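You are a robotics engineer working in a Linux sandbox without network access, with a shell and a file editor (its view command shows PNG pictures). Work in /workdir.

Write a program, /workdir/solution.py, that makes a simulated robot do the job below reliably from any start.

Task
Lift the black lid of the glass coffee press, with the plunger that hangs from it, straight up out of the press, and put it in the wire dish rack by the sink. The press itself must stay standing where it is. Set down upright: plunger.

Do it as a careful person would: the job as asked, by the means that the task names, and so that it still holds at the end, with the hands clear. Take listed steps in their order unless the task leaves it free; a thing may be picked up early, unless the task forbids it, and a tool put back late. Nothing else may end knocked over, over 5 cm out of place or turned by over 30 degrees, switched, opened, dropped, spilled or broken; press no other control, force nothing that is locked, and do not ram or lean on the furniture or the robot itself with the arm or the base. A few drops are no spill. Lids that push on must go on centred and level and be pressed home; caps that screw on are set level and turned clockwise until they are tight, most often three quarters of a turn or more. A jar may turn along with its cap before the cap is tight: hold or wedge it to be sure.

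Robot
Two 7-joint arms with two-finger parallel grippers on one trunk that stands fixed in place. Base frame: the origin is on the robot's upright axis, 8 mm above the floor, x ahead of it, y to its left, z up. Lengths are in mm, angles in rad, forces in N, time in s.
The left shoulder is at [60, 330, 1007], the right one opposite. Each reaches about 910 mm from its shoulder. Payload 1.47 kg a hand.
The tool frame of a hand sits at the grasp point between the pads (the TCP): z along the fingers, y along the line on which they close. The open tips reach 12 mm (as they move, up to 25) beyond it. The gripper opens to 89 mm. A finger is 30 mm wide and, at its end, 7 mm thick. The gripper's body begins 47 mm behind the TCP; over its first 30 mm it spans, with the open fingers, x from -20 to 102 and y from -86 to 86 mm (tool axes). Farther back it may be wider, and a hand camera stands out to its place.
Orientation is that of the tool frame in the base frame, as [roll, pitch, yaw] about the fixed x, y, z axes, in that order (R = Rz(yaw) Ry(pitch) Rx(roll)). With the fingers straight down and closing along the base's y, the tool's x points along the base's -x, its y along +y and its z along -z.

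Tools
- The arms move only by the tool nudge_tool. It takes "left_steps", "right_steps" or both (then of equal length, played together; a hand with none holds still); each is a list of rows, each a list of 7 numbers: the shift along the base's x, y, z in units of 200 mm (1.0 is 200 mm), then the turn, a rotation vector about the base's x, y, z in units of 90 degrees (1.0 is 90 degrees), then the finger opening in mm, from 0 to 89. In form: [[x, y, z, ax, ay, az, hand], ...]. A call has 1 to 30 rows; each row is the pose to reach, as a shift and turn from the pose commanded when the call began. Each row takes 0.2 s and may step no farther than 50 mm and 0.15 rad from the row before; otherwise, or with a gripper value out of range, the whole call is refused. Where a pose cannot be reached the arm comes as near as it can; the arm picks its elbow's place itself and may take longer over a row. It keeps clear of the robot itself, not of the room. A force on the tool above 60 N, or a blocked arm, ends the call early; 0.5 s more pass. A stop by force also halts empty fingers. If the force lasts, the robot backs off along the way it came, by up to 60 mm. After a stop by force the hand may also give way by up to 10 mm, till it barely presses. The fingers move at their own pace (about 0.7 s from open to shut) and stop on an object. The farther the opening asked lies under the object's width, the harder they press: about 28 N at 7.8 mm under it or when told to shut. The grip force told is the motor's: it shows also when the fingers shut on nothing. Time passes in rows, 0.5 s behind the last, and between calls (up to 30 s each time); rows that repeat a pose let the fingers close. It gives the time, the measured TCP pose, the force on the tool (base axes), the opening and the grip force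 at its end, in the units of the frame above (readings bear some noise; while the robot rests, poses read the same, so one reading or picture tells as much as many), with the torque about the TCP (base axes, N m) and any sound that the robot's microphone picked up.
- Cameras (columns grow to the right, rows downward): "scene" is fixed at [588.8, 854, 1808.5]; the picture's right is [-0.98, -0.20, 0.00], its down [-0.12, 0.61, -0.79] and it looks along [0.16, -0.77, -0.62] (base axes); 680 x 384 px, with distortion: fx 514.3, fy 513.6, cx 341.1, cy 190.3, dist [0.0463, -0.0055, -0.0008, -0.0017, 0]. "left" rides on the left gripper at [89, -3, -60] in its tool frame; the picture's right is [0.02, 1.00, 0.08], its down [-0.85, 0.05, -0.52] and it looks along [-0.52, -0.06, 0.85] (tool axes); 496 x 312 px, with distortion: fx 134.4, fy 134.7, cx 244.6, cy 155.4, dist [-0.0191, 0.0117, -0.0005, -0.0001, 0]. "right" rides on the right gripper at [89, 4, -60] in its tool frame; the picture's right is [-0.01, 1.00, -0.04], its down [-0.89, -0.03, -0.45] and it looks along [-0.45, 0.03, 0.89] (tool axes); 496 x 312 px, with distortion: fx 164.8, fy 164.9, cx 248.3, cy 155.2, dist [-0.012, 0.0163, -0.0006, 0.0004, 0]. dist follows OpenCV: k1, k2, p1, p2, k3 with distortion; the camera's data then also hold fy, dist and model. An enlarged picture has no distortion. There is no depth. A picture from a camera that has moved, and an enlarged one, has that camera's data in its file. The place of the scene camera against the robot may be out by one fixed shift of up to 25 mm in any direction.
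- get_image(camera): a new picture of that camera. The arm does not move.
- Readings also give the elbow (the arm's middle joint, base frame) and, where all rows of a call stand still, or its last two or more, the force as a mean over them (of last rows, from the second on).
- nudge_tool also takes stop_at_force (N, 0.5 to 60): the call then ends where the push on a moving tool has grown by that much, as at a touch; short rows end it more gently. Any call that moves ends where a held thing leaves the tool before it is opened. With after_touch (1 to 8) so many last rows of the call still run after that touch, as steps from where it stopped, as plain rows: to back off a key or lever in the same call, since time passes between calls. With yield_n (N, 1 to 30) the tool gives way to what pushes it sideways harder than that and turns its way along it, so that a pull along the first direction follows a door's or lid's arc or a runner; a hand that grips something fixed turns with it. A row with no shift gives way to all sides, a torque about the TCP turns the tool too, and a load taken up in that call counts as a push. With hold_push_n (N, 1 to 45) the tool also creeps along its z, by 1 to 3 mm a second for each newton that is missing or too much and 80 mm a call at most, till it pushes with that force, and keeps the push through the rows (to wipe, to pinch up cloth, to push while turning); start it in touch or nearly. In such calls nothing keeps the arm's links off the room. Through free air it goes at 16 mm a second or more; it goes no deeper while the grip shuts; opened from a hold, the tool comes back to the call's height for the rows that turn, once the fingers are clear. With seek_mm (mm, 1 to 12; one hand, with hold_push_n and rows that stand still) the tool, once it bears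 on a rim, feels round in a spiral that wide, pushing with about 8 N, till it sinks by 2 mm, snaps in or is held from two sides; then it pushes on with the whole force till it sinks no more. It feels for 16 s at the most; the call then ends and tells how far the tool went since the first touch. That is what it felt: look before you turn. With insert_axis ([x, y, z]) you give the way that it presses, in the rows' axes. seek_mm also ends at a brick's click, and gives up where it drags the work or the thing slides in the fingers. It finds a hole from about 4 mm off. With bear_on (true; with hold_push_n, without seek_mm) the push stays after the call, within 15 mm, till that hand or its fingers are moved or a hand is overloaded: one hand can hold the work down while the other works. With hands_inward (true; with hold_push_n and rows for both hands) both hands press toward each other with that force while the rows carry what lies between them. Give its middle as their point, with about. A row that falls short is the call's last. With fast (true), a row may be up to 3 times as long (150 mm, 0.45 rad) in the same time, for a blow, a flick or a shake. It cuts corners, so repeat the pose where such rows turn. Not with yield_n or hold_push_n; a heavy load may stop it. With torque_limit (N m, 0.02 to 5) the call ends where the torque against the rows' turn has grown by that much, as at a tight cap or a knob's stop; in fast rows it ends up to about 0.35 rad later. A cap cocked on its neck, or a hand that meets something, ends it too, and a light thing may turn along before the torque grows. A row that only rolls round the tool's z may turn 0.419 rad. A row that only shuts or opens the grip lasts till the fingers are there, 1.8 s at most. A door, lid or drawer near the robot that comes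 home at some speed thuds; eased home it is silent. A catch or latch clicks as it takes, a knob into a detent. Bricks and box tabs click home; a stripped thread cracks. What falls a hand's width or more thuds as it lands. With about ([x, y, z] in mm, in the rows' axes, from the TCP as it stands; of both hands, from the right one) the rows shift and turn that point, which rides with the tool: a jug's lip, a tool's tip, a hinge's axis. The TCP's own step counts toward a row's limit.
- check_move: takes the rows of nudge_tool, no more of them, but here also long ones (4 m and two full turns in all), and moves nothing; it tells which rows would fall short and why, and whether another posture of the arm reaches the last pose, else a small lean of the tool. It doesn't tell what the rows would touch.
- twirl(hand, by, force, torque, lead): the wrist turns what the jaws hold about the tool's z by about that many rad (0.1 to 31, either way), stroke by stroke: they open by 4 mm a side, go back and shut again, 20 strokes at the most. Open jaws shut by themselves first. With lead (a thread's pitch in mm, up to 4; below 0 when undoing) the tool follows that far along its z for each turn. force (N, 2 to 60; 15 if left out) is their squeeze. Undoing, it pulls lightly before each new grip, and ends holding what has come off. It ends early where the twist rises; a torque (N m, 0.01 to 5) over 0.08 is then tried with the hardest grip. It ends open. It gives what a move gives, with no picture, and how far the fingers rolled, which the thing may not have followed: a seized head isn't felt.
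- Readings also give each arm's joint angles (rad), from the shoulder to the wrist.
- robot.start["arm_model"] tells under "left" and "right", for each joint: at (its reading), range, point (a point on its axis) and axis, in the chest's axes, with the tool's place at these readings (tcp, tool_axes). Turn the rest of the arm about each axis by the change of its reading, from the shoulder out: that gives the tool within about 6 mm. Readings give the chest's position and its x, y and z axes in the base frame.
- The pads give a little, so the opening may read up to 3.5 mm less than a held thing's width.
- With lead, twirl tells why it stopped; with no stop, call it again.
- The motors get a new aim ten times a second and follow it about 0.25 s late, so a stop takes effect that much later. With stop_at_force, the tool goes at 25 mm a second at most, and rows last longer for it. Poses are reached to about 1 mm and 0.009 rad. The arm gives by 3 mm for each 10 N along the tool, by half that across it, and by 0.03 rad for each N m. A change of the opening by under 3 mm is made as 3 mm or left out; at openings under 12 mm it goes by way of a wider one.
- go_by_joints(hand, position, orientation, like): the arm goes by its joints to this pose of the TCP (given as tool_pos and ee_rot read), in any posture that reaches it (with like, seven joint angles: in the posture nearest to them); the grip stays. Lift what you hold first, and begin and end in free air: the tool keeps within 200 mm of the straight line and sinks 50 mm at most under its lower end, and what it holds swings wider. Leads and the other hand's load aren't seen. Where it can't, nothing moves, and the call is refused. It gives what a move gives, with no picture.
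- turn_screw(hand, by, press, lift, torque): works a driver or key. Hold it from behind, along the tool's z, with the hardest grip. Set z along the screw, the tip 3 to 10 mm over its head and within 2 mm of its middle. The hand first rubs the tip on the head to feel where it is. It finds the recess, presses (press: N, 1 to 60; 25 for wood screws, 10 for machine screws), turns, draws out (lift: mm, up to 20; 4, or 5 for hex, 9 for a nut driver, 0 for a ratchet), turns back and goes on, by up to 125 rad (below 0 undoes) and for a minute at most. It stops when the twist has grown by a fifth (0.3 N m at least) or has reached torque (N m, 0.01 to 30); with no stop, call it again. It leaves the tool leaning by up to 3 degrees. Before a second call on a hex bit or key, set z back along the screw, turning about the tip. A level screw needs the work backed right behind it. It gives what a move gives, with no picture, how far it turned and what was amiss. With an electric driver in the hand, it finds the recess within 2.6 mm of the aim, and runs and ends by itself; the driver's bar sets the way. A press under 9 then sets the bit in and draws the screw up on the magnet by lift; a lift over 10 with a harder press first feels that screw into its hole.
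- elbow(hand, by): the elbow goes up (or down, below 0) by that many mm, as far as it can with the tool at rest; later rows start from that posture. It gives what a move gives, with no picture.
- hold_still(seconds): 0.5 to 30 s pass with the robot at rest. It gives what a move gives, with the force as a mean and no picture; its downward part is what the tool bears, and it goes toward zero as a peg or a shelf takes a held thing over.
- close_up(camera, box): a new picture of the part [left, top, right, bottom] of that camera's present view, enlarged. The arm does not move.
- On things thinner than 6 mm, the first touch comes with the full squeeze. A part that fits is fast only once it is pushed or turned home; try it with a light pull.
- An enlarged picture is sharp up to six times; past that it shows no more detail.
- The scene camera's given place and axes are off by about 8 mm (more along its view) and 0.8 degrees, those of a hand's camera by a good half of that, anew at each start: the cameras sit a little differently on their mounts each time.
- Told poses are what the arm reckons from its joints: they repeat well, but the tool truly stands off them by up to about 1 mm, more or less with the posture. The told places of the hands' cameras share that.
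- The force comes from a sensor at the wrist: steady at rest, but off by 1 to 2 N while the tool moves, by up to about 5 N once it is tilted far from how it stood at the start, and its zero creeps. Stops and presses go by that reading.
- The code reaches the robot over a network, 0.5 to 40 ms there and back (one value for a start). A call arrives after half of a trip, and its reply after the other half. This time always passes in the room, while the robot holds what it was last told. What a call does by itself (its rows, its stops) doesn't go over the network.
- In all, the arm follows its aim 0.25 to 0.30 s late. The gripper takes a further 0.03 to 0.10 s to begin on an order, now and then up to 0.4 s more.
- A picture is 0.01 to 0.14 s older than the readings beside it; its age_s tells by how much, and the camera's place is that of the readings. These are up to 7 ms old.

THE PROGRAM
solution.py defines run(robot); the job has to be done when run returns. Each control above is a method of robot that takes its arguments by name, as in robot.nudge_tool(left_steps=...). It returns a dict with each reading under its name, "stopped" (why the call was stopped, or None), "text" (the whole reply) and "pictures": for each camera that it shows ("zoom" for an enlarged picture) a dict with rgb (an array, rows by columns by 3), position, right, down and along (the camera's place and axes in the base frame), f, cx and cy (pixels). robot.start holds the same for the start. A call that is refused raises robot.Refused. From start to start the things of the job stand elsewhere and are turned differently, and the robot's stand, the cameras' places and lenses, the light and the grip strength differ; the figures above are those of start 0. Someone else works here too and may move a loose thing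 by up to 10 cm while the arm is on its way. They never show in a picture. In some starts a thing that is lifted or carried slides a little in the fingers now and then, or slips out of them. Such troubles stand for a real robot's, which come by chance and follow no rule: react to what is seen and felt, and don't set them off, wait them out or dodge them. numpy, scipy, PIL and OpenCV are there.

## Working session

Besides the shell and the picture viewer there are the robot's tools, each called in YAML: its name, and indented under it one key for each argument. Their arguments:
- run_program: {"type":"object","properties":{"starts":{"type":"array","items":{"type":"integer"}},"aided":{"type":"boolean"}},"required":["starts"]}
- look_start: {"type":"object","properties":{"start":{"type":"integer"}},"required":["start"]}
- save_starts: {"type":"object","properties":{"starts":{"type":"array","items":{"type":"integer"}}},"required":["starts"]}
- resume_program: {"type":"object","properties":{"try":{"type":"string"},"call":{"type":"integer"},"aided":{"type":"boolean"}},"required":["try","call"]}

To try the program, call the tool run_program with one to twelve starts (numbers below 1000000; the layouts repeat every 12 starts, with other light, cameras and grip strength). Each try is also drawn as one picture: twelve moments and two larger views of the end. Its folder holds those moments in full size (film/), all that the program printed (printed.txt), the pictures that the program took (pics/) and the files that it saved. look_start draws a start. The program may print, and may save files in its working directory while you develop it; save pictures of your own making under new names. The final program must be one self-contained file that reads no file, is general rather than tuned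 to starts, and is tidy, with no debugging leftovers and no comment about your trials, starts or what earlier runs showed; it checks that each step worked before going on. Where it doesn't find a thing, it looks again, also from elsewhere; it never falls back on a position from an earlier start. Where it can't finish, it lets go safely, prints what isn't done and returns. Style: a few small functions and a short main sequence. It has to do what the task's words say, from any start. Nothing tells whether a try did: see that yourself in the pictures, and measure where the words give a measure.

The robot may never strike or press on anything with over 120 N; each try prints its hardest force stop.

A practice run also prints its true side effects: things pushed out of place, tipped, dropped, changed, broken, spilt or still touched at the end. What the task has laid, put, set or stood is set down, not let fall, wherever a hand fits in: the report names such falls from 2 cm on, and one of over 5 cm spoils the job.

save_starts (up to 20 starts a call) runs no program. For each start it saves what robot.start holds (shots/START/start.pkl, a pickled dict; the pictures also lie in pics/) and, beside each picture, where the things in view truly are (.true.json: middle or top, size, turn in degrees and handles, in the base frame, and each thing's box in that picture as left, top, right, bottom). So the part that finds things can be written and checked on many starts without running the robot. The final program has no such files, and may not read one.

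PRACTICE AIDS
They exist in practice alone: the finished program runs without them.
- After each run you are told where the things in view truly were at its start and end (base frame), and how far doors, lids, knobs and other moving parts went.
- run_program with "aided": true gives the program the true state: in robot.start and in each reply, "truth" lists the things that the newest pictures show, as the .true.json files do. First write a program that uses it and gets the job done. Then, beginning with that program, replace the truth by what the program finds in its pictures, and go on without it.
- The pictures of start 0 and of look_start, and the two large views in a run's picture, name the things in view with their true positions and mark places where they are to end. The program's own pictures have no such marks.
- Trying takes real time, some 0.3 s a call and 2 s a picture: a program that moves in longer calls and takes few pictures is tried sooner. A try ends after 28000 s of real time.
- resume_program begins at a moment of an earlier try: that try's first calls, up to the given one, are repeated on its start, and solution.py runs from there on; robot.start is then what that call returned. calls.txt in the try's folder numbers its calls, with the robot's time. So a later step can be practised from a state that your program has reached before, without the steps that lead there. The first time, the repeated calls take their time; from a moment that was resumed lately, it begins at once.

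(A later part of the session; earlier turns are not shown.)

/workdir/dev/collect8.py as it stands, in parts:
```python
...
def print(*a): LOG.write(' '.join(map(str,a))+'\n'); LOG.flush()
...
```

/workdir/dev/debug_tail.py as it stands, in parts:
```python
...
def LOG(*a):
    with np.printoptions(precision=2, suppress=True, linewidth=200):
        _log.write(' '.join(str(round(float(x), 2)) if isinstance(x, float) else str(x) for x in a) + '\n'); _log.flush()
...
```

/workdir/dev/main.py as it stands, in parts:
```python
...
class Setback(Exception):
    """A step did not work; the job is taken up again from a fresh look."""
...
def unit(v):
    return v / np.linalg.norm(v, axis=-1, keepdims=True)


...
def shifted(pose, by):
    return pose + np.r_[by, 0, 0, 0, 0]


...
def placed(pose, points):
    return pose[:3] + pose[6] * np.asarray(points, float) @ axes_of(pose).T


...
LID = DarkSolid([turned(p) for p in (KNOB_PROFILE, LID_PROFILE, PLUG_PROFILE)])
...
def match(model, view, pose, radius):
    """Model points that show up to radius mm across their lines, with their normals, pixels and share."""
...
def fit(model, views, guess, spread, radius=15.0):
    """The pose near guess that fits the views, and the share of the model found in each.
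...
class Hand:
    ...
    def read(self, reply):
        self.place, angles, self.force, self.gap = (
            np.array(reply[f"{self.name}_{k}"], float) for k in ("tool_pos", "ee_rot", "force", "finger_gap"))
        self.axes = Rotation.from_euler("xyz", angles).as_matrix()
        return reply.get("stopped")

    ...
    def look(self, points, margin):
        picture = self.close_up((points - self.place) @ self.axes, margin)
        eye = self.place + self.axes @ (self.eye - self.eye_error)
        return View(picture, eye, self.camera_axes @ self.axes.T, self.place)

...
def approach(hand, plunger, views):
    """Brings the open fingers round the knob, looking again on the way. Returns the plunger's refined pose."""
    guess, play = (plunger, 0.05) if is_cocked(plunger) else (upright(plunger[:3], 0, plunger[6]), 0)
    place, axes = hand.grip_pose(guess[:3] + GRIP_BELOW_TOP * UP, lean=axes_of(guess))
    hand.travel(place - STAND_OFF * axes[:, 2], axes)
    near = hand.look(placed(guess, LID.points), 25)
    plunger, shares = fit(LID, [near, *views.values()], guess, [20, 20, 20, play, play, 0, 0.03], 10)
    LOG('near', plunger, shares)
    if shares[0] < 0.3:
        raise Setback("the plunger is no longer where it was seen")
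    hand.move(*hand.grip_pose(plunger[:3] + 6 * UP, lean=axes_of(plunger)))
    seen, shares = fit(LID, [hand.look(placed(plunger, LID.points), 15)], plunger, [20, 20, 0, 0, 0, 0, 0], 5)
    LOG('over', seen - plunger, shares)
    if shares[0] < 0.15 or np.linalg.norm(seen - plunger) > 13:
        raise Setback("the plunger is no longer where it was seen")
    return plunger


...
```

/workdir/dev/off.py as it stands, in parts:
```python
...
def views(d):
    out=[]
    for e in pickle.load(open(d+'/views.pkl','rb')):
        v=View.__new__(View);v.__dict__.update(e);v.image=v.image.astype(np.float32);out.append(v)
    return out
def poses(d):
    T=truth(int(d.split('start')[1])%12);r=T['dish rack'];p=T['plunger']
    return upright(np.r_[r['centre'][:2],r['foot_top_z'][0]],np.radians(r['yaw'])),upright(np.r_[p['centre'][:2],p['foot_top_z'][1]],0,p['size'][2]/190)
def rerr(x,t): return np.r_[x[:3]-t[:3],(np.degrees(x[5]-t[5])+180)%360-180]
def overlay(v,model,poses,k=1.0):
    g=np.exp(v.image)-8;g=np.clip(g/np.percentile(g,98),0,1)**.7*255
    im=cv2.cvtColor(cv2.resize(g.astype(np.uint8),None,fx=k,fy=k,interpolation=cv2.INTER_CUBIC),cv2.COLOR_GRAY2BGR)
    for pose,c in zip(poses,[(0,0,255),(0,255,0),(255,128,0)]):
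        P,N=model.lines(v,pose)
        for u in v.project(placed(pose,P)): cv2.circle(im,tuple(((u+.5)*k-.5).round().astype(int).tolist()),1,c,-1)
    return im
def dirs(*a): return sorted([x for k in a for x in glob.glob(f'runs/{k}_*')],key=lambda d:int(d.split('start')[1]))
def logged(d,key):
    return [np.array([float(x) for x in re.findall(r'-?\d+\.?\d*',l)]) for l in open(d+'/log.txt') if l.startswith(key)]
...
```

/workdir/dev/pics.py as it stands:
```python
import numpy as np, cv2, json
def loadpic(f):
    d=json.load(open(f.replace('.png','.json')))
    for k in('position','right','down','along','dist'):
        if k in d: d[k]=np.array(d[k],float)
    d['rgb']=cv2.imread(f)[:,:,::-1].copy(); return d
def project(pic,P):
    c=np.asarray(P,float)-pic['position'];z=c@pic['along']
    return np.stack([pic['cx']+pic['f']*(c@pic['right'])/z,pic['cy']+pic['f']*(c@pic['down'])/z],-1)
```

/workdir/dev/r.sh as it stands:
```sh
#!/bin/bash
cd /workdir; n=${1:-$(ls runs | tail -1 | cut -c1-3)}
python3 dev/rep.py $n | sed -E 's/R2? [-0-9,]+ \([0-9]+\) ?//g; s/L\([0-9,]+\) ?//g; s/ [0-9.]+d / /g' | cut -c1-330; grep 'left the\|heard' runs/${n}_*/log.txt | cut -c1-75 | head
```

run_program:
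  starts: [7000,7001,7002,7003,7004,7005,7006,7007,7008,7009,7010,7011]

```text
start 7000: the program ran to its end; ended at 76 s after 55 calls; force stops 0; side effects: none; picture: runs/029_start7000/film.png
truly, at the start (base frame, mm): plunger middle [739.0, 218.0, 1001.0], turned -90.0 degrees; dish rack middle [816.0, -192.0, 920.0], turned -174.0 degrees; coffee press middle [739.0, 191.0, 964.0], turned -90.0 degrees
truly, at the end (base frame, mm): plunger middle [781.0, -126.0, 991.0], turned -112.0 degrees; dish rack middle [816.0, -192.0, 920.0], turned -174.0 degrees; coffee press middle [739.0, 191.0, 964.0], turned -90.0 degrees; cooker back left knob middle [542.0, 421.0, 814.0], turned to 180.0 degrees (shut 180.0, open 0.0); cooker back right knob middle [542.0, 330.0, 814.0], turned to 180.0 degrees (shut 180.0, open 0.0); cooker front left knob middle [542.0, 512.0, 814.0], turned to 180.0 degrees (shut 180.0, open 0.0); cooker front right knob middle [543.0, 239.0, 814.0], turned to 180.0 degrees (shut 180.0, open 0.0); cooker oven dial middle [543.0, 147.0, 814.0], turned to 0.0 degrees (shut 0.0, open 260.0)
truly, parts that move: cooker back left knob turns from 180 (shut) to 0 (open) degrees: 180 at the start, 180 to 180 on the way, 180 at the end; cooker back right knob turns from 180 (shut) to 0 (open) degrees: 180 at the start, 180 to 180 on the way, 180 at the end; cooker front left knob turns from 180 (shut) to 0 (open) degrees: 180 at the start, 180 to 180 on the way, 180 at the end; cooker front right knob turns from 180 (shut) to 0 (open) degrees: 180 at the start, 180 to 180 on the way, 180 at the end; cooker oven dial turns from 0 (shut) to 260 (open) degrees: 0 at the start, 0 to 0 on the way, 0 at the end
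The plunger stands upright in the dish rack.
Done.

start 7001: the program ran to its end; ended at 76 s after 55 calls; force stops 0; side effects: none; picture: runs/029_start7001/film.png
truly, at the start (base frame, mm): plunger middle [758.0, 256.0, 983.0], turned -81.0 degrees; dish rack middle [895.0, -201.0, 909.0], turned 107.0 degrees; coffee press middle [762.0, 231.0, 948.0], turned -81.0 degrees
truly, at the end (base frame, mm): plunger middle [817.0, -97.0, 974.0], turned -105.0 degrees; dish rack middle [895.0, -201.0, 909.0], turned 107.0 degrees; coffee press middle [762.0, 231.0, 948.0], turned -81.0 degrees; cooker back right knob middle [567.0, 349.0, 803.0], turned to 180.0 degrees (shut 180.0, open 0.0); cooker back left knob middle [562.0, 440.0, 803.0], turned to 180.0 degrees (shut 180.0, open 0.0); cooker front right knob middle [572.0, 258.0, 803.0], turned to 180.0 degrees (shut 180.0, open 0.0); cooker front left knob middle [557.0, 531.0, 803.0], turned to 180.0 degrees (shut 180.0, open 0.0); cooker oven dial middle [577.0, 166.0, 803.0], turned to 0.0 degrees (shut 0.0, open 260.0)
truly, parts that move: cooker back right knob turns from 180 (shut) to 0 (open) degrees: 180 at the start, 180 to 180 on the way, 180 at the end; cooker back left knob turns from 180 (shut) to 0 (open) degrees: 180 at the start, 180 to 180 on the way, 180 at the end; cooker front right knob turns from 180 (shut) to 0 (open) degrees: 180 at the start, 180 to 180 on the way, 180 at the end; cooker front left knob turns from 180 (shut) to 0 (open) degrees: 180 at the start, 180 to 180 on the way, 180 at the end; cooker oven dial turns from 0 (shut) to 260 (open) degrees: 0 at the start, 0 to 0 on the way, 0 at the end
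The plunger stands upright in the dish rack.
Done.

start 7002: the program ran to its end; ended at 72 s after 55 calls; force stops 0; side effects: none; picture: runs/029_start7002/film.png
truly, at the start (base frame, mm): plunger middle [689.0, 256.0, 989.0], turned -93.0 degrees; dish rack middle [787.0, -179.0, 913.0], turned 22.0 degrees; coffee press middle [688.0, 230.0, 953.0], turned -93.0 degrees
truly, at the end (base frame, mm): plunger middle [710.0, -279.0, 980.0], turned -129.0 degrees; dish rack middle [787.0, -179.0, 913.0], turned 22.0 degrees; coffee press middle [688.0, 230.0, 954.0], turned -93.0 degrees; cooker back right knob middle [507.0, 368.0, 807.0], turned to 180.0 degrees (shut 180.0, open 0.0); cooker back left knob middle [507.0, 459.0, 807.0], turned to 180.0 degrees (shut 180.0, open 0.0); cooker front right knob middle [507.0, 277.0, 807.0], turned to 180.0 degrees (shut 180.0, open 0.0); cooker front left knob middle [508.0, 550.0, 807.0], turned to 180.0 degrees (shut 180.0, open 0.0); cooker oven dial middle [506.0, 185.0, 807.0], turned to -0.0 degrees (shut 0.0, open 260.0)
truly, parts that move: cooker back right knob turns from 180 (shut) to 0 (open) degrees: 180 at the start, 180 to 180 on the way, 180 at the end; cooker back left knob turns from 180 (shut) to 0 (open) degrees: 180 at the start, 180 to 180 on the way, 180 at the end; cooker front right knob turns from 180 (shut) to 0 (open) degrees: 180 at the start, 180 to 180 on the way, 180 at the end; cooker front left knob turns from 180 (shut) to 0 (open) degrees: 180 at the start, 180 to 180 on the way, 180 at the end; cooker oven dial turns from 0 (shut) to 260 (open) degrees: -0 at the start, -0 to -0 on the way, -0 at the end; galley sink tap spout turns from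 0 (shut) to 60 (open) degrees: 0 at the start, 0 to 0 on the way, 0 at the end
The plunger stands upright in the dish rack.
Done.

start 7003: the program ran to its end; ended at 69 s after 55 calls; force stops 0; side effects: none; picture: runs/029_start7003/film.png
truly, at the start (base frame, mm): plunger middle [732.0, 176.0, 988.0], turned -86.0 degrees; dish rack middle [765.0, -210.0, 916.0], turned 91.0 degrees; coffee press middle [733.0, 151.0, 954.0], turned -86.0 degrees
truly, at the end (base frame, mm): plunger middle [827.0, -128.0, 980.0], turned -105.0 degrees; dish rack middle [765.0, -210.0, 916.0], turned 91.0 degrees; coffee press middle [733.0, 151.0, 954.0], turned -86.0 degrees; cooker back left knob middle [561.0, 415.0, 810.0], turned to 180.0 degrees (shut 180.0, open 0.0); cooker back right knob middle [558.0, 323.0, 810.0], turned to 180.0 degrees (shut 180.0, open 0.0); cooker front left knob middle [565.0, 506.0, 810.0], turned to 180.0 degrees (shut 180.0, open 0.0); cooker front right knob middle [555.0, 232.0, 810.0], turned to 180.0 degrees (shut 180.0, open 0.0); cooker oven dial middle [551.0, 141.0, 810.0], turned to -0.0 degrees (shut 0.0, open 260.0)
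truly, parts that move: cooker back left knob turns from 180 (shut) to 0 (open) degrees: 180 at the start, 180 to 180 on the way, 180 at the end; cooker back right knob turns from 180 (shut) to 0 (open) degrees: 180 at the start, 180 to 180 on the way, 180 at the end; cooker front left knob turns from 180 (shut) to 0 (open) degrees: 180 at the start, 180 to 180 on the way, 180 at the end; cooker front right knob turns from 180 (shut) to 0 (open) degrees: 180 at the start, 180 to 180 on the way, 180 at the end; cooker oven dial turns from 0 (shut) to 260 (open) degrees: -0 at the start, -0 to -0 on the way, -0 at the end
The plunger stands upright in the dish rack.
Done.

start 7004: the program ran to its end; ended at 74 s after 55 calls; force stops 0; side effects: none; picture: runs/029_start7004/film.png
truly, at the start (base frame, mm): plunger middle [711.0, 224.0, 982.0], turned -101.0 degrees; dish rack middle [818.0, -231.0, 911.0], turned -175.0 degrees; coffee press middle [706.0, 200.0, 948.0], turned -101.0 degrees
truly, at the end (base frame, mm): plunger middle [786.0, -170.0, 974.0], turned -126.0 degrees; dish rack middle [818.0, -231.0, 911.0], turned -175.0 degrees; coffee press middle [706.0, 200.0, 948.0], turned -101.0 degrees; cooker back right knob middle [540.0, 358.0, 805.0], turned to 180.0 degrees (shut 180.0, open 0.0); cooker back left knob middle [546.0, 450.0, 805.0], turned to 180.0 degrees (shut 180.0, open 0.0); cooker front right knob middle [534.0, 267.0, 805.0], turned to 180.0 degrees (shut 180.0, open 0.0); cooker front left knob middle [551.0, 541.0, 805.0], turned to 180.0 degrees (shut 180.0, open 0.0); cooker oven dial middle [529.0, 176.0, 805.0], turned to -0.0 degrees (shut 0.0, open 260.0)
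truly, parts that move: cooker back right knob turns from 180 (shut) to 0 (open) degrees: 180 at the start, 180 to 180 on the way, 180 at the end; cooker back left knob turns from 180 (shut) to 0 (open) degrees: 180 at the start, 180 to 180 on the way, 180 at the end; cooker front right knob turns from 180 (shut) to 0 (open) degrees: 180 at the start, 180 to 180 on the way, 180 at the end; cooker front left knob turns from 180 (shut) to 0 (open) degrees: 180 at the start, 180 to 180 on the way, 180 at the end; cooker oven dial turns from 0 (shut) to 260 (open) degrees: -0 at the start, -0 to -0 on the way, -0 at the end
The plunger stands upright in the dish rack.
Done.

start 7005: the program ran to its end; ended at 76 s after 55 calls; force stops 0; side effects: none; picture: runs/029_start7005/film.png
truly, at the start (base frame, mm): plunger middle [704.0, 201.0, 989.0], turned -96.0 degrees; dish rack middle [722.0, -253.0, 913.0], turned 176.0 degrees; coffee press middle [701.0, 176.0, 954.0], turned -96.0 degrees
truly, at the end (base frame, mm): plunger middle [696.0, -181.0, 980.0], turned -121.0 degrees; dish rack middle [722.0, -253.0, 913.0], turned 176.0 degrees; coffee press middle [701.0, 175.0, 954.0], turned -96.0 degrees; cooker back left knob middle [527.0, 430.0, 807.0], turned to 180.0 degrees (shut 180.0, open 0.0); cooker back right knob middle [523.0, 338.0, 807.0], turned to 180.0 degrees (shut 180.0, open 0.0); cooker front left knob middle [531.0, 521.0, 807.0], turned to 180.0 degrees (shut 180.0, open 0.0); cooker front right knob middle [518.0, 247.0, 807.0], turned to 180.0 degrees (shut 180.0, open 0.0); cooker oven dial middle [514.0, 156.0, 807.0], turned to 0.0 degrees (shut 0.0, open 260.0)
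truly, parts that move: cooker back left knob turns from 180 (shut) to 0 (open) degrees: 180 at the start, 180 to 180 on the way, 180 at the end; cooker back right knob turns from 180 (shut) to 0 (open) degrees: 180 at the start, 180 to 180 on the way, 180 at the end; cooker front left knob turns from 180 (shut) to 0 (open) degrees: 180 at the start, 180 to 180 on the way, 180 at the end; cooker front right knob turns from 180 (shut) to 0 (open) degrees: 180 at the start, 180 to 180 on the way, 180 at the end; cooker oven dial turns from 0 (shut) to 260 (open) degrees: 0 at the start, 0 to 0 on the way, 0 at the end
The plunger stands upright in the dish rack.
Done.

start 7006: the program ran to its end; ended at 76 s after 55 calls; force stops 0; side effects: none; picture: runs/029_start7006/film.png
truly, at the start (base frame, mm): plunger middle [724.0, 223.0, 998.0], turned -92.0 degrees; dish rack middle [853.0, -192.0, 920.0], turned -154.0 degrees; coffee press middle [723.0, 196.0, 962.0], turned -92.0 degrees
truly, at the end (base frame, mm): plunger middle [807.0, -142.0, 989.0], turned -116.0 degrees; dish rack middle [853.0, -192.0, 920.0], turned -154.0 degrees; coffee press middle [723.0, 196.0, 962.0], turned -92.0 degrees; cooker back left knob middle [535.0, 411.0, 814.0], turned to 180.0 degrees (shut 180.0, open 0.0); cooker back right knob middle [541.0, 320.0, 814.0], turned to 180.0 degrees (shut 180.0, open 0.0); cooker front left knob middle [529.0, 502.0, 814.0], turned to 180.0 degrees (shut 180.0, open 0.0); cooker front right knob middle [547.0, 229.0, 814.0], turned to 180.0 degrees (shut 180.0, open 0.0); cooker oven dial middle [553.0, 138.0, 814.0], turned to -0.0 degrees (shut 0.0, open 260.0); pot lid middle [894.0, 485.0, 900.0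], turned 143.0 degrees
truly, parts that move: cooker back left knob turns from 180 (shut) to 0 (open) degrees: 180 at the start, 180 to 180 on the way, 180 at the end; cooker back right knob turns from 180 (shut) to 0 (open) degrees: 180 at the start, 180 to 180 on the way, 180 at the end; cooker front left knob turns from 180 (shut) to 0 (open) degrees: 180 at the start, 180 to 180 on the way, 180 at the end; cooker front right knob turns from 180 (shut) to 0 (open) degrees: 180 at the start, 180 to 180 on the way, 180 at the end; cooker oven dial turns from 0 (shut) to 260 (open) degrees: -0 at the start, -0 to -0 on the way, -0 at the end
The plunger stands upright in the dish rack.
Done.

start 7007: the program ran to its end; ended at 75 s after 55 calls; force stops 0; side effects: none; picture: runs/029_start7007/film.png
truly, at the start (base frame, mm): plunger middle [754.0, 283.0, 991.0], turned -96.0 degrees; dish rack middle [855.0, -82.0, 911.0], turned -11.0 degrees; coffee press middle [751.0, 256.0, 954.0], turned -96.0 degrees
truly, at the end (base frame, mm): plunger middle [808.0, -138.0, 981.0], turned -125.0 degrees; dish rack middle [855.0, -82.0, 911.0], turned -11.0 degrees; coffee press middle [751.0, 256.0, 954.0], turned -96.0 degrees; cooker back right knob middle [550.0, 414.0, 805.0], turned to 180.0 degrees (shut 180.0, open 0.0); cooker front right knob middle [558.0, 323.0, 805.0], turned to 180.0 degrees (shut 180.0, open 0.0); cooker back left knob middle [542.0, 505.0, 805.0], turned to 180.0 degrees (shut 180.0, open 0.0); cooker oven dial middle [567.0, 232.0, 805.0], turned to -0.0 degrees (shut 0.0, open 260.0); cooker front left knob middle [534.0, 596.0, 805.0], turned to 180.0 degrees (shut 180.0, open 0.0)
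truly, parts that move: cooker back right knob turns from 180 (shut) to 0 (open) degrees: 180 at the start, 180 to 180 on the way, 180 at the end; cooker front right knob turns from 180 (shut) to 0 (open) degrees: 180 at the start, 180 to 180 on the way, 180 at the end; cooker back left knob turns from 180 (shut) to 0 (open) degrees: 180 at the start, 180 to 180 on the way, 180 at the end; cooker oven dial turns from 0 (shut) to 260 (open) degrees: -0 at the start, -0 to -0 on the way, -0 at the end; cooker front left knob turns from 180 (shut) to 0 (open) degrees: 180 at the start, 180 to 180 on the way, 180 at the end
The plunger stands upright in the dish rack.
Done.

start 7008: the program ran to its end; ended at 77 s after 55 calls; force stops 0; side effects: none; picture: runs/029_start7008/film.png
truly, at the start (base frame, mm): plunger middle [749.0, 195.0, 977.0], turned -99.0 degrees; dish rack middle [869.0, -185.0, 905.0], turned -13.0 degrees; coffee press middle [745.0, 170.0, 943.0], turned -99.0 degrees
truly, at the end (base frame, mm): plunger middle [759.0, -226.0, 969.0], turned -127.0 degrees; dish rack middle [869.0, -185.0, 905.0], turned -13.0 degrees; coffee press middle [745.0, 170.0, 943.0], turned -99.0 degrees; cooker back left knob middle [551.0, 416.0, 799.0], turned to 180.0 degrees (shut 180.0, open 0.0); cooker back right knob middle [554.0, 324.0, 799.0], turned to 180.0 degrees (shut 180.0, open 0.0); cooker front left knob middle [548.0, 507.0, 799.0], turned to 180.0 degrees (shut 180.0, open 0.0); cooker front right knob middle [557.0, 233.0, 799.0], turned to 180.0 degrees (shut 180.0, open 0.0); cooker oven dial middle [560.0, 142.0, 799.0], turned to -0.0 degrees (shut 0.0, open 260.0)
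truly, parts that move: cooker back left knob turns from 180 (shut) to 0 (open) degrees: 180 at the start, 180 to 180 on the way, 180 at the end; cooker back right knob turns from 180 (shut) to 0 (open) degrees: 180 at the start, 180 to 180 on the way, 180 at the end; cooker front left knob turns from 180 (shut) to 0 (open) degrees: 180 at the start, 180 to 180 on the way, 180 at the end; cooker front right knob turns from 180 (shut) to 0 (open) degrees: 180 at the start, 180 to 180 on the way, 180 at the end; cooker oven dial turns from 0 (shut) to 260 (open) degrees: -0 at the start, -0 to -0 on the way, -0 at the end
The plunger stands upright in the dish rack.
Done.

start 7009: the program ran to its end; ended at 139 s after 103 calls; force stops 0; side effects: none; picture: runs/029_start7009/film.png
truly, at the start (base frame, mm): plunger middle [726.0, 233.0, 984.0], turned -105.0 degrees; dish rack middle [871.0, -155.0, 907.0], turned 26.0 degrees; coffee press middle [719.0, 208.0, 948.0], turned -105.0 degrees
truly, at the end (base frame, mm): plunger middle [867.0, -229.0, 974.0], turned -136.0 degrees; dish rack middle [871.0, -155.0, 907.0], turned 26.0 degrees; coffee press middle [719.0, 208.0, 948.0], turned -105.0 degrees; cooker back left knob middle [536.0, 433.0, 801.0], turned to 180.0 degrees (shut 180.0, open 0.0); cooker back right knob middle [543.0, 342.0, 801.0], turned to 180.0 degrees (shut 180.0, open 0.0); cooker front left knob middle [530.0, 524.0, 801.0], turned to 180.0 degrees (shut 180.0, open 0.0); cooker front right knob middle [549.0, 251.0, 801.0], turned to 180.0 degrees (shut 180.0, open 0.0); cooker oven dial middle [555.0, 160.0, 801.0], turned to -0.0 degrees (shut 0.0, open 260.0)
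truly, parts that move: cooker back left knob turns from 180 (shut) to 0 (open) degrees: 180 at the start, 180 to 180 on the way, 180 at the end; cooker back right knob turns from 180 (shut) to 0 (open) degrees: 180 at the start, 180 to 180 on the way, 180 at the end; cooker front left knob turns from 180 (shut) to 0 (open) degrees: 180 at the start, 180 to 180 on the way, 180 at the end; cooker front right knob turns from 180 (shut) to 0 (open) degrees: 180 at the start, 180 to 180 on the way, 180 at the end; cooker oven dial turns from 0 (shut) to 260 (open) degrees: -0 at the start, -0 to -0 on the way, -0 at the end; galley sink tap spout turns from 0 (shut) to 60 (open) degrees: 0 at the start, 0 to 0 on the way, 0 at the end
Starting over: the knob is not between the fingers.
Starting over: the knob is not between the fingers.
The plunger stands upright in the dish rack.
Done.

start 7010: the program ran to its end; ended at 75 s after 55 calls; force stops 0; side effects: none; picture: runs/029_start7010/film.png
truly, at the start (base frame, mm): plunger middle [737.0, 179.0, 983.0], turned -106.0 degrees; dish rack middle [862.0, -180.0, 908.0], turned 1.0 degrees; coffee press middle [730.0, 154.0, 948.0], turned -106.0 degrees
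truly, at the end (base frame, mm): plunger middle [828.0, -247.0, 974.0], turned -133.0 degrees; dish rack middle [862.0, -180.0, 908.0], turned 1.0 degrees; coffee press middle [730.0, 154.0, 948.0], turned -106.0 degrees; cooker back left knob middle [540.0, 416.0, 802.0], turned to 180.0 degrees (shut 180.0, open 0.0); cooker back right knob middle [542.0, 324.0, 802.0], turned to 180.0 degrees (shut 180.0, open 0.0); cooker front left knob middle [539.0, 507.0, 802.0], turned to 180.0 degrees (shut 180.0, open 0.0); cooker front right knob middle [544.0, 233.0, 802.0], turned to 180.0 degrees (shut 180.0, open 0.0); cooker oven dial middle [546.0, 142.0, 802.0], turned to -0.0 degrees (shut 0.0, open 260.0)
truly, parts that move: cooker back left knob turns from 180 (shut) to 0 (open) degrees: 180 at the start, 180 to 180 on the way, 180 at the end; cooker back right knob turns from 180 (shut) to 0 (open) degrees: 180 at the start, 180 to 180 on the way, 180 at the end; cooker front left knob turns from 180 (shut) to 0 (open) degrees: 180 at the start, 180 to 180 on the way, 180 at the end; cooker front right knob turns from 180 (shut) to 0 (open) degrees: 180 at the start, 180 to 180 on the way, 180 at the end; cooker oven dial turns from 0 (shut) to 260 (open) degrees: -0 at the start, -0 to -0 on the way, -0 at the end; galley sink tap spout turns from 0 (shut) to 60 (open) degrees: 0 at the start, 0 to 0 on the way, 0 at the end
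The plunger stands upright in the dish rack.
Done.

start 7011: the program ran to its end; ended at 110 s after 81 calls; force stops 0; side effects: none; picture: runs/029_start7011/film.png
truly, at the start (base frame, mm): plunger middle [739.0, 308.0, 987.0], turned -100.0 degrees; dish rack middle [887.0, -80.0, 911.0], turned 97.0 degrees; coffee press middle [734.0, 282.0, 951.0], turned -100.0 degrees
truly, at the end (base frame, mm): plunger middle [813.0, 35.0, 978.0], turned -120.0 degrees; dish rack middle [887.0, -80.0, 911.0], turned 97.0 degrees; coffee press middle [735.0, 282.0, 951.0], turned -100.0 degrees; cooker back right knob middle [536.0, 424.0, 805.0], turned to 180.0 degrees (shut 180.0, open 0.0); cooker front right knob middle [546.0, 333.0, 805.0], turned to 180.0 degrees (shut 180.0, open 0.0); cooker back left knob middle [527.0, 515.0, 805.0], turned to 180.0 degrees (shut 180.0, open 0.0); cooker oven dial middle [555.0, 242.0, 805.0], turned to 0.0 degrees (shut 0.0, open 260.0); cooker front left knob middle [518.0, 605.0, 805.0], turned to 180.0 degrees (shut 180.0, open 0.0)
truly, parts that move: cooker back right knob turns from 180 (shut) to 0 (open) degrees: 180 at the start, 180 to 180 on the way, 180 at the end; cooker front right knob turns from 180 (shut) to 0 (open) degrees: 180 at the start, 180 to 180 on the way, 180 at the end; cooker back left knob turns from 180 (shut) to 0 (open) degrees: 180 at the start, 180 to 180 on the way, 180 at the end; cooker oven dial turns from 0 (shut) to 260 (open) degrees: 0 at the start, 0 to 0 on the way, 0 at the end; cooker front left knob turns from 180 (shut) to 0 (open) degrees: 180 at the start, 180 to 180 on the way, 180 at the end
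Starting over: the knob has slid down in the fingers.
The plunger stands upright in the dish rack.
Done.
```

```bash
cd /workdir && dev/r.sh 029; grep -vE 'joints|view|shares|calib|^rack|^spot' runs/029_start7009/log.txt | sed -E 's/ +/ /g' | cut -c1-120 | grep -A4 '^grip' | head -24
```

```text
7000(4) N -1,1,1 (48) O 0,0 (50) H -1 (60) G 16.1 W 1.5 H -2 (86) H 3 (87) D -2 P -1,0,0 (73,70) c 83
7001(5) N -3,2,5 (35) O 3,-1 (66) H -5 (73) G 13.4 W 1.2 H -5 (77) H -1 (83) D 1 P 0,-1,-1 (83,67) c 86
7002(6) N 0,0,0 (51) O 4,3 (22) H 0 (73) G 14.8 W 1.0 H -1 (68) H 0 (75) D -5 P 0,1,-1 (75,63) c 75
7003(7) N -3,0,2 (45) O 1,-1 (65) H 0 (91) G 13.2 W 0.7 H -1 (73) H 1 (85) D -2 P 0,0,-1 (70,68) c 81
7004(8) N 0,0,-1 (48) O 5,4 (29) H 3 (82) G 13.9 W 1.9 H 2 (76) H 1 (77) D -1 P 1,-1,-2 (68,67) c 85
7005(9) N 0,0,0 (52) O 4,5 (42) H -5 (90) G 14.5 W 0.9 H -6 (71) H -6 (81) D 7 P 1,0,-1 (72,62) c 83
7006(10) N 0,0,2 (50) O 0,0 (62) H 3 (71) G 14.6 W 0.9 H 3 (87) H 4 (85) D 1 P 0,0,0 (78,65) c 76
7007(11) N -1,2,1 (63) O 6,3 (30) H -7 (84) G 15.2 W 1.5 H -7 (91) H -2 (84) D 9 P 0,1,0 (68,72) c 81
7008(0) N -1,0,2 (51) O 0,0 (56) H 3 (74) G 13.4 W 2.0 H 1 (79) H 3 (75) D 2 P 0,-1,-1 (68,72) c 54
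7009(1) N -2,0,1 (57) O 1,0 (83) H 1 (91) G 14.7 W 2.0 N -3,0,1 (63) O 1,0 (82) H 1 (88) G 14.9 W 1.9 N -4,0,1 (61) O 2,0 (81) H 1 (88) G 14.8 W 1.1 H 0 (73) H 2 (76) D 6 P 0,0,0 (72,72) c 86
7010(2) N -1,-1,3 (67) O 0,1 (80) H 1 (86) G 15.3 W 0.2 H 1 (68) H 10 (70) D -3 P -1,1,0 (75,70) c 56
7011(3) N -2,1,2 (51) O 1,0 (53) H -3 (84) G 14.8 W -1.6 H -22 (89) D 17 N 0,1,-1 (58) O 0,1 (47) H 0 (83) G 14.8 W 1.5 H 1 (86) H -4 (86) D 5 P 1,-1,0 (75,62) c 87
R [ 0.1  0.4 -0. ] [1.9 2.  2.8]
R2 [ 0.6  0.8 -0.6] [1.8 2.4 3.1]
N [-1.3  0.3  1.2] [1.3 0.9 1.5]
runs/029_start7009/log.txt:    right t 42.1 [ 717.9  227.8 1149.2] F [-0.4 
runs/029_start7009/log.txt:    right t 74.4 [ 716.9  227.6 1149.6] F [ 0.1 
grip [ 718.1 227.5 1067.3]
 right t 40.6 [ 718.4 227.7 1084.6] F [ 0.1 -0.6 -2. ] gap 30.0 28.3 
load 2.0
 right t 42.1 [ 717.9 227.8 1149.2] F [-0.4 -0.7 -0.6] gap 14.8 0.1 stopped in row 5 (right hand): the held thing left t
 right t 43.9 [ 717.8 227.7 1149.4] F [-0.3 -0.7 -0.3] gap 88.8 0.1 
--
grip [ 717.2 227.8 1067.1]
 right t 73.1 [ 717. 227.1 1085.5] F [-0.4 -0.7 -2.2] gap 30.0 27.8 
load 1.9
 right t 74.4 [ 716.9 227.6 1149.6] F [ 0.1 -0.8 -0.4] gap 15.2 0.0 stopped in row 5 (right hand): the held thing left t
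 right t 76.1 [ 716.8 227.9 1149.7] F [ 0. -0.7 -0.6] gap 88.8 0.0 
--
grip [ 715.8 227.8 1067.2]
 right t 105.2 [ 716.4 227.9 1084.8] F [ 0.2 -0.6 -1.8] gap 30.0 27.8 
load 1.1
 right t 107.5 [ 716.6 228. 1203.5] F [ 0.3 -0.5 -2.1] gap 30.0 28.1 
hang [ 0.09 1.2 -0.1 -0. -0.01 0. 0. ] 0.6 [0.73]
```

```bash
cd /workdir && cat dev/mont.py | head -20; cat > dev/t27.py <<'E'
from off import *
def cases(*runs):
    for d in dirs(*runs):
        V=views(d);c={}
        for l in open(d+'/log.txt'):
            w=l.split();n=np.array([float(x) for x in re.findall(r'-?\d+\.?\d*',l)])
            if w[0]=='view': i=int(w[1])
            if w[0]=='lid': c=dict(d=d,far=V[i-1:i+1],lid=n[3:10])
            if w[0]=='near': c.update(near=V[i],pl=n[:7],ns=n[7])
            if w[0]=='over': c.update(over=V[i],od=n[:7],os=n[7]);yield c
if __name__=='__main__':
    ims=[]
    for c in cases('029'):
        if c['d'][-4:] in('7001','7002','7007'):
            for k,P in(('near',[c['pl']]),('over',[c['pl'],c['pl']+c['od']])):
                im=overlay(c[k],LID,P);ims.append(cv2.resize(im,(600,377)))
    cv2.imwrite('dev/m1.png',np.vstack([np.hstack(ims[i:i+2]) for i in range(0,6,2)]))
E
python3 dev/t27.py
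```

```text
import sys, cv2, numpy as np
def mont(files,out,cols=3,scale=1.0):
    ims=[cv2.imread(f) if isinstance(f,str) else f for f in files]
    ims=[cv2.resize(i,None,fx=scale,fy=scale,interpolation=cv2.INTER_CUBIC if scale>1 else cv2.INTER_AREA) for i in ims]
    h=max(i.shape[0] for i in ims);w=max(i.shape[1] for i in ims)
    rows=(len(ims)+cols-1)//cols
    M=np.zeros((rows*h,cols*w,3),np.uint8)
    for k,i in enumerate(ims):
        M[k//cols*h:k//cols*h+i.shape[0],k%cols*w:k%cols*w+i.shape[1]]=i
    cv2.imwrite(out,M)
if __name__=='__main__':
    mont(sys.argv[4:],sys.argv[1],int(sys.argv[2]),float(sys.argv[3]))
```

View /workdir/dev/m1.png

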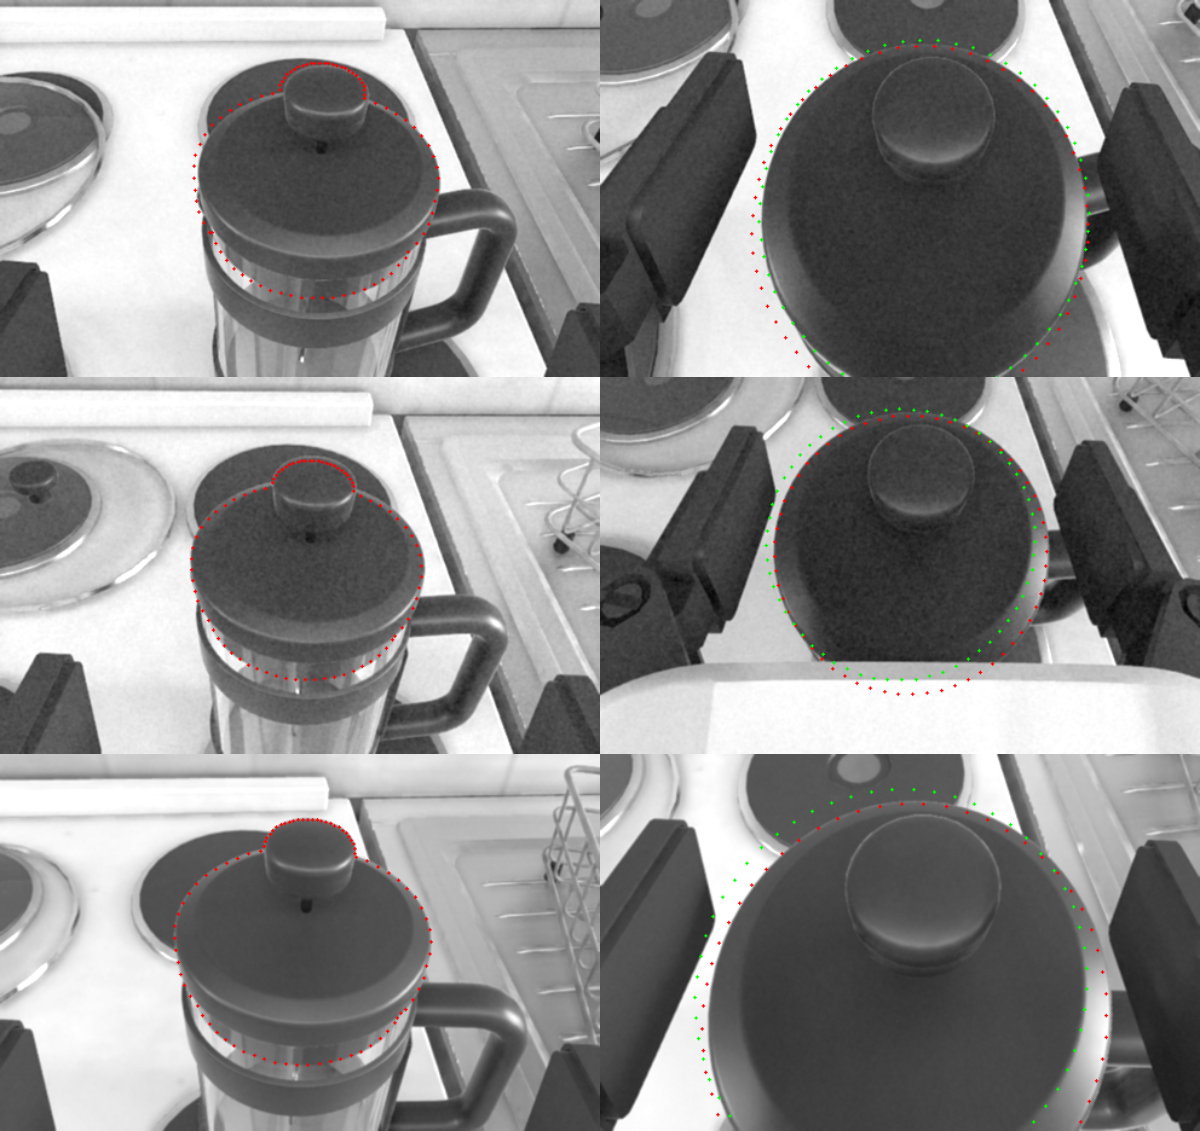

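```bash
cd /workdir && sed -i 's/hand.grip_pose(guess\[:3\] + GRIP_BELOW_TOP \* UP, lean=axes_of(guess))/hand.grip_pose(guess[:3], lean=axes_of(guess))/' dev/main.py && cat > dev/t28.py <<'E'
from t27 import *
np.set_printoptions(precision=2)
C=list(cases('012','013','017','018','020','023','024','025','026','029'))
print(len(C),'near old',np.percentile([c['ns'] for c in C if '029' not in c['d']],[0,2,10,50]),'over',np.percentile([c['os'] for c in C],[0,2,10,50]))
rng=np.random.default_rng(0)
for r in (3,4,5,7):
    print('r',r,'true',np.percentile([match(LID,c['over'],c['pl'],r)[3] for c in C],[0,2,10,50]))
    for s in (12,20,40,80):
        print('    shift',s,np.percentile([match(LID,c['over'],shifted(c['pl'],s*unit(np.r_[rng.normal(size=2),0])),r)[3] for c in C],[50,90,98,100]))
E
python3 dev/t28.py
```

```text
112 near old [0.45 0.47 0.52 0.6 ] over [0.16 0.27 0.42 0.66]
r 3 true [0.55 0.59 0.65 0.75]
    shift 12 [0.28 0.4  0.45 0.49]
    shift 20 [0.19 0.29 0.33 0.44]
    shift 40 [0.15 0.25 0.33 0.39]
    shift 80 [0.05 0.15 0.28 0.31]
r 4 true [0.57 0.62 0.67 0.76]
    shift 12 [0.34 0.47 0.6  0.62]
    shift 20 [0.23 0.32 0.37 0.38]
    shift 40 [0.18 0.3  0.38 0.44]
    shift 80 [0.07 0.19 0.25 0.33]
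r 5 true [0.58 0.61 0.68 0.77]
    shift 12 [0.43 0.55 0.62 0.64]
    shift 20 [0.26 0.37 0.43 0.51]
    shift 40 [0.23 0.34 0.43 0.5 ]
    shift 80 [0.08 0.2  0.28 0.34]
r 7 true [0.72 0.73 0.77 0.86]
    shift 12 [0.53 0.68 0.76 0.81]
    shift 20 [0.34 0.5  0.57 0.69]
    shift 40 [0.27 0.4  0.48 0.61]
    shift 80 [0.09 0.27 0.52 0.64]
```

```bash
cd /workdir && python3 - <<'E'
s=open('dev/main.py').read()
def rep(a,b):
    global s
    assert s.count(a)==1,a
    s=s.replace(a,b)
rep('''    seen, shares = fit(LID, [hand.look(placed(plunger, LID.points), 15)], plunger, [20, 20, 0, 0, 0, 0, 0], 5)
    LOG('over', seen - plunger, shares)
    if shares[0] < 0.15 or np.linalg.norm(seen - plunger) > 13:
        raise Setback("the plunger is no longer where it was seen")
''','''    *_, share = match(LID, hand.look(placed(plunger, LID.points), 15), plunger, 3)
    LOG('over', 0 * plunger, np.array([share]))
    if share < 0.4:
        raise Setback("the lid does not show under the fingers")
''')
open('dev/main.py','w').write(s)
E
cat > dev/t29.py <<'E'
from off import *
np.set_printoptions(precision=2)
D=dirs('012','013','017','018','020','023','024','025','026','027','029')
P=lambda name,x:print(name,len(x),np.percentile(x,[0,2,10,50,90,98,100]))
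P('rack',[n[7] for d in D for n in logged(d,'rack [')])
P('rack again',[n[7] for d in D for n in logged(d,'rack again')])
L=[n for d in D for n in logged(d,'lid')]
P('lid min',[n[10:].min() for n in L]);P('lid mean',[n[10:].mean() for n in L])
print(sorted(round(n[10:].mean(),2) for n in L)[:12])
print('lean',sorted(round(float(np.hypot(*n[6:8])),3) for n in L)[-16:])
P('load',[n[0] for d in D for n in logged(d,'load')])
P('calib',[n[-1] for d in D for n in logged(d,'calib')])
P('press',[n[7:].mean() for d in dirs('023','025','026','027','029') for n in logged(d,'press')])
E
python3 dev/t29.py
```

```text
rack 114 [0.58 0.62 0.66 0.73 0.79 0.81 0.83]
rack again 248 [0.41 0.51 0.56 0.71 0.8  0.83 0.86]
lid min 230 [0.   0.1  0.59 0.81 0.9  0.93 0.95]
lid mean 230 [0.17 0.25 0.71 0.85 0.93 0.96 0.97]
[np.float64(0.18), np.float64(0.2), np.float64(0.2), np.float64(0.22), np.float64(0.24), np.float64(0.26), np.float64(0.26), np.float64(0.26), np.float64(0.26), np.float64(0.26), np.float64(0.26), np.float64(0.27)]
lean [0.045, 0.063, 0.064, 0.064, 0.07, 0.073, 0.078, 0.082, 0.092, 0.12, 0.286, 0.286, 0.287, 0.294, 0.295, 0.298]
load 99 [-1.6   0.16  0.68  1.5   2.6   2.8   3.2 ]
calib 476 [0.47 0.55 0.71 0.92 0.98 0.99 0.99]
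press 35 [0.67 0.67 0.67 0.7  0.75 0.77 0.79]
```

```bash
cd /workdir && cat > dev/t30.py <<'E'
from off import *
np.set_printoptions(precision=2)
D=dirs('010','011','012','013','017','018','020','023','024','025','026','027','029')
R=[]
for d in D:
    n=logged(d,'rack [')[0];s=logged(d,'shares')[0].reshape(-1,2);o=np.argsort(-s.mean(1))
    R.append((n[7],d,int(d.split('start')[1])%12,s[o[0]],s.mean(1)[o[1:4]],rerr(n,poses(d)[0])))
for r in sorted(R,key=lambda r:r[0])[:8]: print(*r)
print('max err',np.abs([r[-1] for r in R]).max(0))
E=[(np.abs(rerr(n,poses(d)[0])),d,n[7]) for d in D for n in logged(d,'rack again')]
print('again',np.max([e[0] for e in E],0),[(e[1],e[2]) for e in E if e[0].max()>12])
L=[(round(n[10:].mean(),2),round(n[10:].min(),2),round(float(np.hypot(*n[6:8])),3),d[5:]) for d in D for n in logged(d,'lid')]
print([l for l in sorted(L) if 0.36<l[0]<0.72]);print([l for l in L if l[0]>0.53 and 0.025<l[2]<0.2])
E
python3 dev/t30.py | sed 's/np.float64//g'
```

```text
Traceback (most recent call last):
  File "/workdir/dev/t30.py", line 6, in <module>
    n=logged(d,'rack [')[0];s=logged(d,'shares')[0].reshape(-1,2);o=np.argsort(-s.mean(1))
                              ~~~~~~~~~~~~~~~~~~^^^
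IndexError: list index out of range
```

```bash
cd /workdir && sed -i "s/D=dirs('010','011',/D=dirs(/" dev/t30.py && python3 dev/t30.py | sed 's/np.float64//g'
```

```text
0.59 runs/018_start5006 2 [0.56 0.62] [0.56 0.49 0.48] [-34.3   -3.12  -0.01   0.15]
0.62 runs/017_start1005 9 [0.63 0.61] [0.55 0.51 0.49] [-2.53  3.82  0.65  1.04]
0.64 runs/024_start38 2 [0.71 0.58] [0.59 0.52 0.5 ] [-0.43 -1.08  0.08  0.15]
0.65 runs/017_start2 2 [0.71 0.59] [0.6  0.57 0.49] [1.71 0.57 1.56 0.72]
0.65 runs/013_start1005 9 [0.63 0.67] [0.57 0.57 0.5 ] [-0.59  0.77  0.76  0.47]
0.65 runs/023_start1005 9 [0.65 0.64] [0.53 0.51 0.47] [-1.09  0.42 -0.15  0.47]
0.65 runs/018_start5007 3 [0.52 0.77] [0.5  0.46 0.46] [-1.73 -2.9   0.75 -0.17]
0.65 runs/029_start7004 8 [0.63 0.67] [0.54 0.53 0.51] [-0.21 -0.21  0.82  0.07]
max err [34.3   5.37  6.95  1.29]
again [ 5.56 14.01 11.41  1.29] [('runs/027_start31', (0.43)), ('runs/027_start31', (0.42))]
[((0.56), (0.28), 0.0, '018_start5008'), ((0.68), (0.54), 0.01, '012_start208'), ((0.71), (0.58), 0.014, '017_start208')]
[]
```

```bash
cd /workdir && grep -vE 'joints|calib' runs/027_start31/log.txt | sed -E 's/ +/ /g' | cut -c1-135 | sed -n '/^load/,$p' | head -48
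```

```text
load 1.6
 right t 42.1 [ 722.9 172. 1198.9] F [-0.4 -0.1 -1.6] gap 29.2 24.8 
 view 11 left
hang [ 0.7 -1.11 -3.17 0.01 0.01 0. 0. ] 0.93 [0.74]
 right t 43.5 [ 722.9 171.8 1241.8] F [-0.2 -0.5 -1.2] gap 29.2 25.1 
 right t 46.5 [ 794. 30.9 1241.8] F [-0.1 -0.1 -1.3] gap 29.2 25.0 
 right t 49.2 [ 899.4 -176.3 1175. ] F [ 0. 0. -1.1] gap 29.2 24.8 
 view 12 left
hang [ 0.1 -0.73 -5.98 0.02 0.01 0. 0. ] 1.52 [0.72]
 view 13 left
 view 14 left
 view 15 right
shares [0.8 0.06] [0.73 0.07] [0.73 0.05] [0.67 0.06] [0.68 0.08] [0.66 0.06] [0.54 0. ] [0.52 0.1 ]
rack again [ 767.2 -223.43 853.63 0. 0. 1.58 1.01] 0.43
spot False (np.float64(-21.6194814645223), array([ 906.72, -174.79, 1068.4 ]))
 right t 52.4 [ 898.3 -175.8 1174.7] F [-0.3 -0.1 -0.8] gap 29.2 24.5 
 right t 54.5 [ 898.5 -176.4 1148.1] F [-0.4 0. 0.4] gap 29.2 24.9 stopped in row 8 (right hand): the force on the tool changed by as m
lower stopped in row 8 (right hand): the force on the tool changed by as much as was asked; the commanded pose now lies on the row's li
 right t 55.7 [ 898.8 -175.6 1175.3] F [ 0. 0.1 -1.5] gap 29.2 24.8 
 view 16 left
hang [-0.01 -0.52 -5.63 0.02 0.01 0. 0. ] 1.4 [0.76]
 view 17 left
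 view 18 left
 view 19 right
shares [0.79 0.06] [0.74 0.08] [0.73 0.06] [0.67 0.06] [0.67 0.03] [0.65 0.05] [0.6 0.01] [0.52 0.13]
rack again [ 767.23 -210.21 857.5 0. 0. 1.58 1. ] 0.42
spot False (np.float64(-21.6194814645223), array([ 906.72, -174.79, 1068.4 ]))
 right t 58.9 [ 898.8 -175.7 1175.2] F [-0.3 0.2 -1.5] gap 29.2 24.9 
 right t 61.0 [ 899.4 -176.6 1148.3] F [-0.3 0.3 0. ] gap 29.2 24.9 stopped in row 8 (right hand): the force on the tool changed by as 
lower stopped in row 8 (right hand): the force on the tool changed by as much as was asked; the commanded pose now lies on the row's li
 right t 62.2 [ 898.8 -176.1 1175.2] F [ 0.1 0.2 -1.3] gap 29.2 24.7 
 view 20 left
hang [ 0.04 -0.77 -5.66 0.02 0.02 0. 0. ] 1.24 [0.76]
 view 21 left
 view 22 left
 view 23 right
shares [0.79 0.06] [0.76 0.08] [0.72 0.05] [0.67 0.05] [0.68 0.06] [0.65 0.06] [0.61 0.01] [0.51 0.16]
rack again [ 766.81 -224.01 854.58 0. 0. 1.58 1.01] 0.42
spot False (np.float64(-21.6194814645223), array([ 906.72, -174.79, 1068.4 ]))
 right t 65.5 [ 905.5 -168.7 1174.7] F [ 0. 0.5 -1.3] gap 29.2 25.2 
 right t 67.6 [ 905.6 -169.3 1148.2] F [-0.1 0.2 -0.4] gap 29.2 25.4 stopped in row 8 (right hand): the force on the tool changed by as
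lower stopped in row 8 (right hand): the force on the tool changed by as much as was asked; the commanded pose now lies on the row's li
 right t 68.8 [ 905.6 -169. 1175. ] F [ 0.1 -0.1 -1.1] gap 29.2 25.1 
 view 24 left
hang [ 0.19 -0.88 -5.99 0.02 0.02 0. 0. ] 1.43 [0.72]
 view 25 left
 view 26 left
 view 27 right
```

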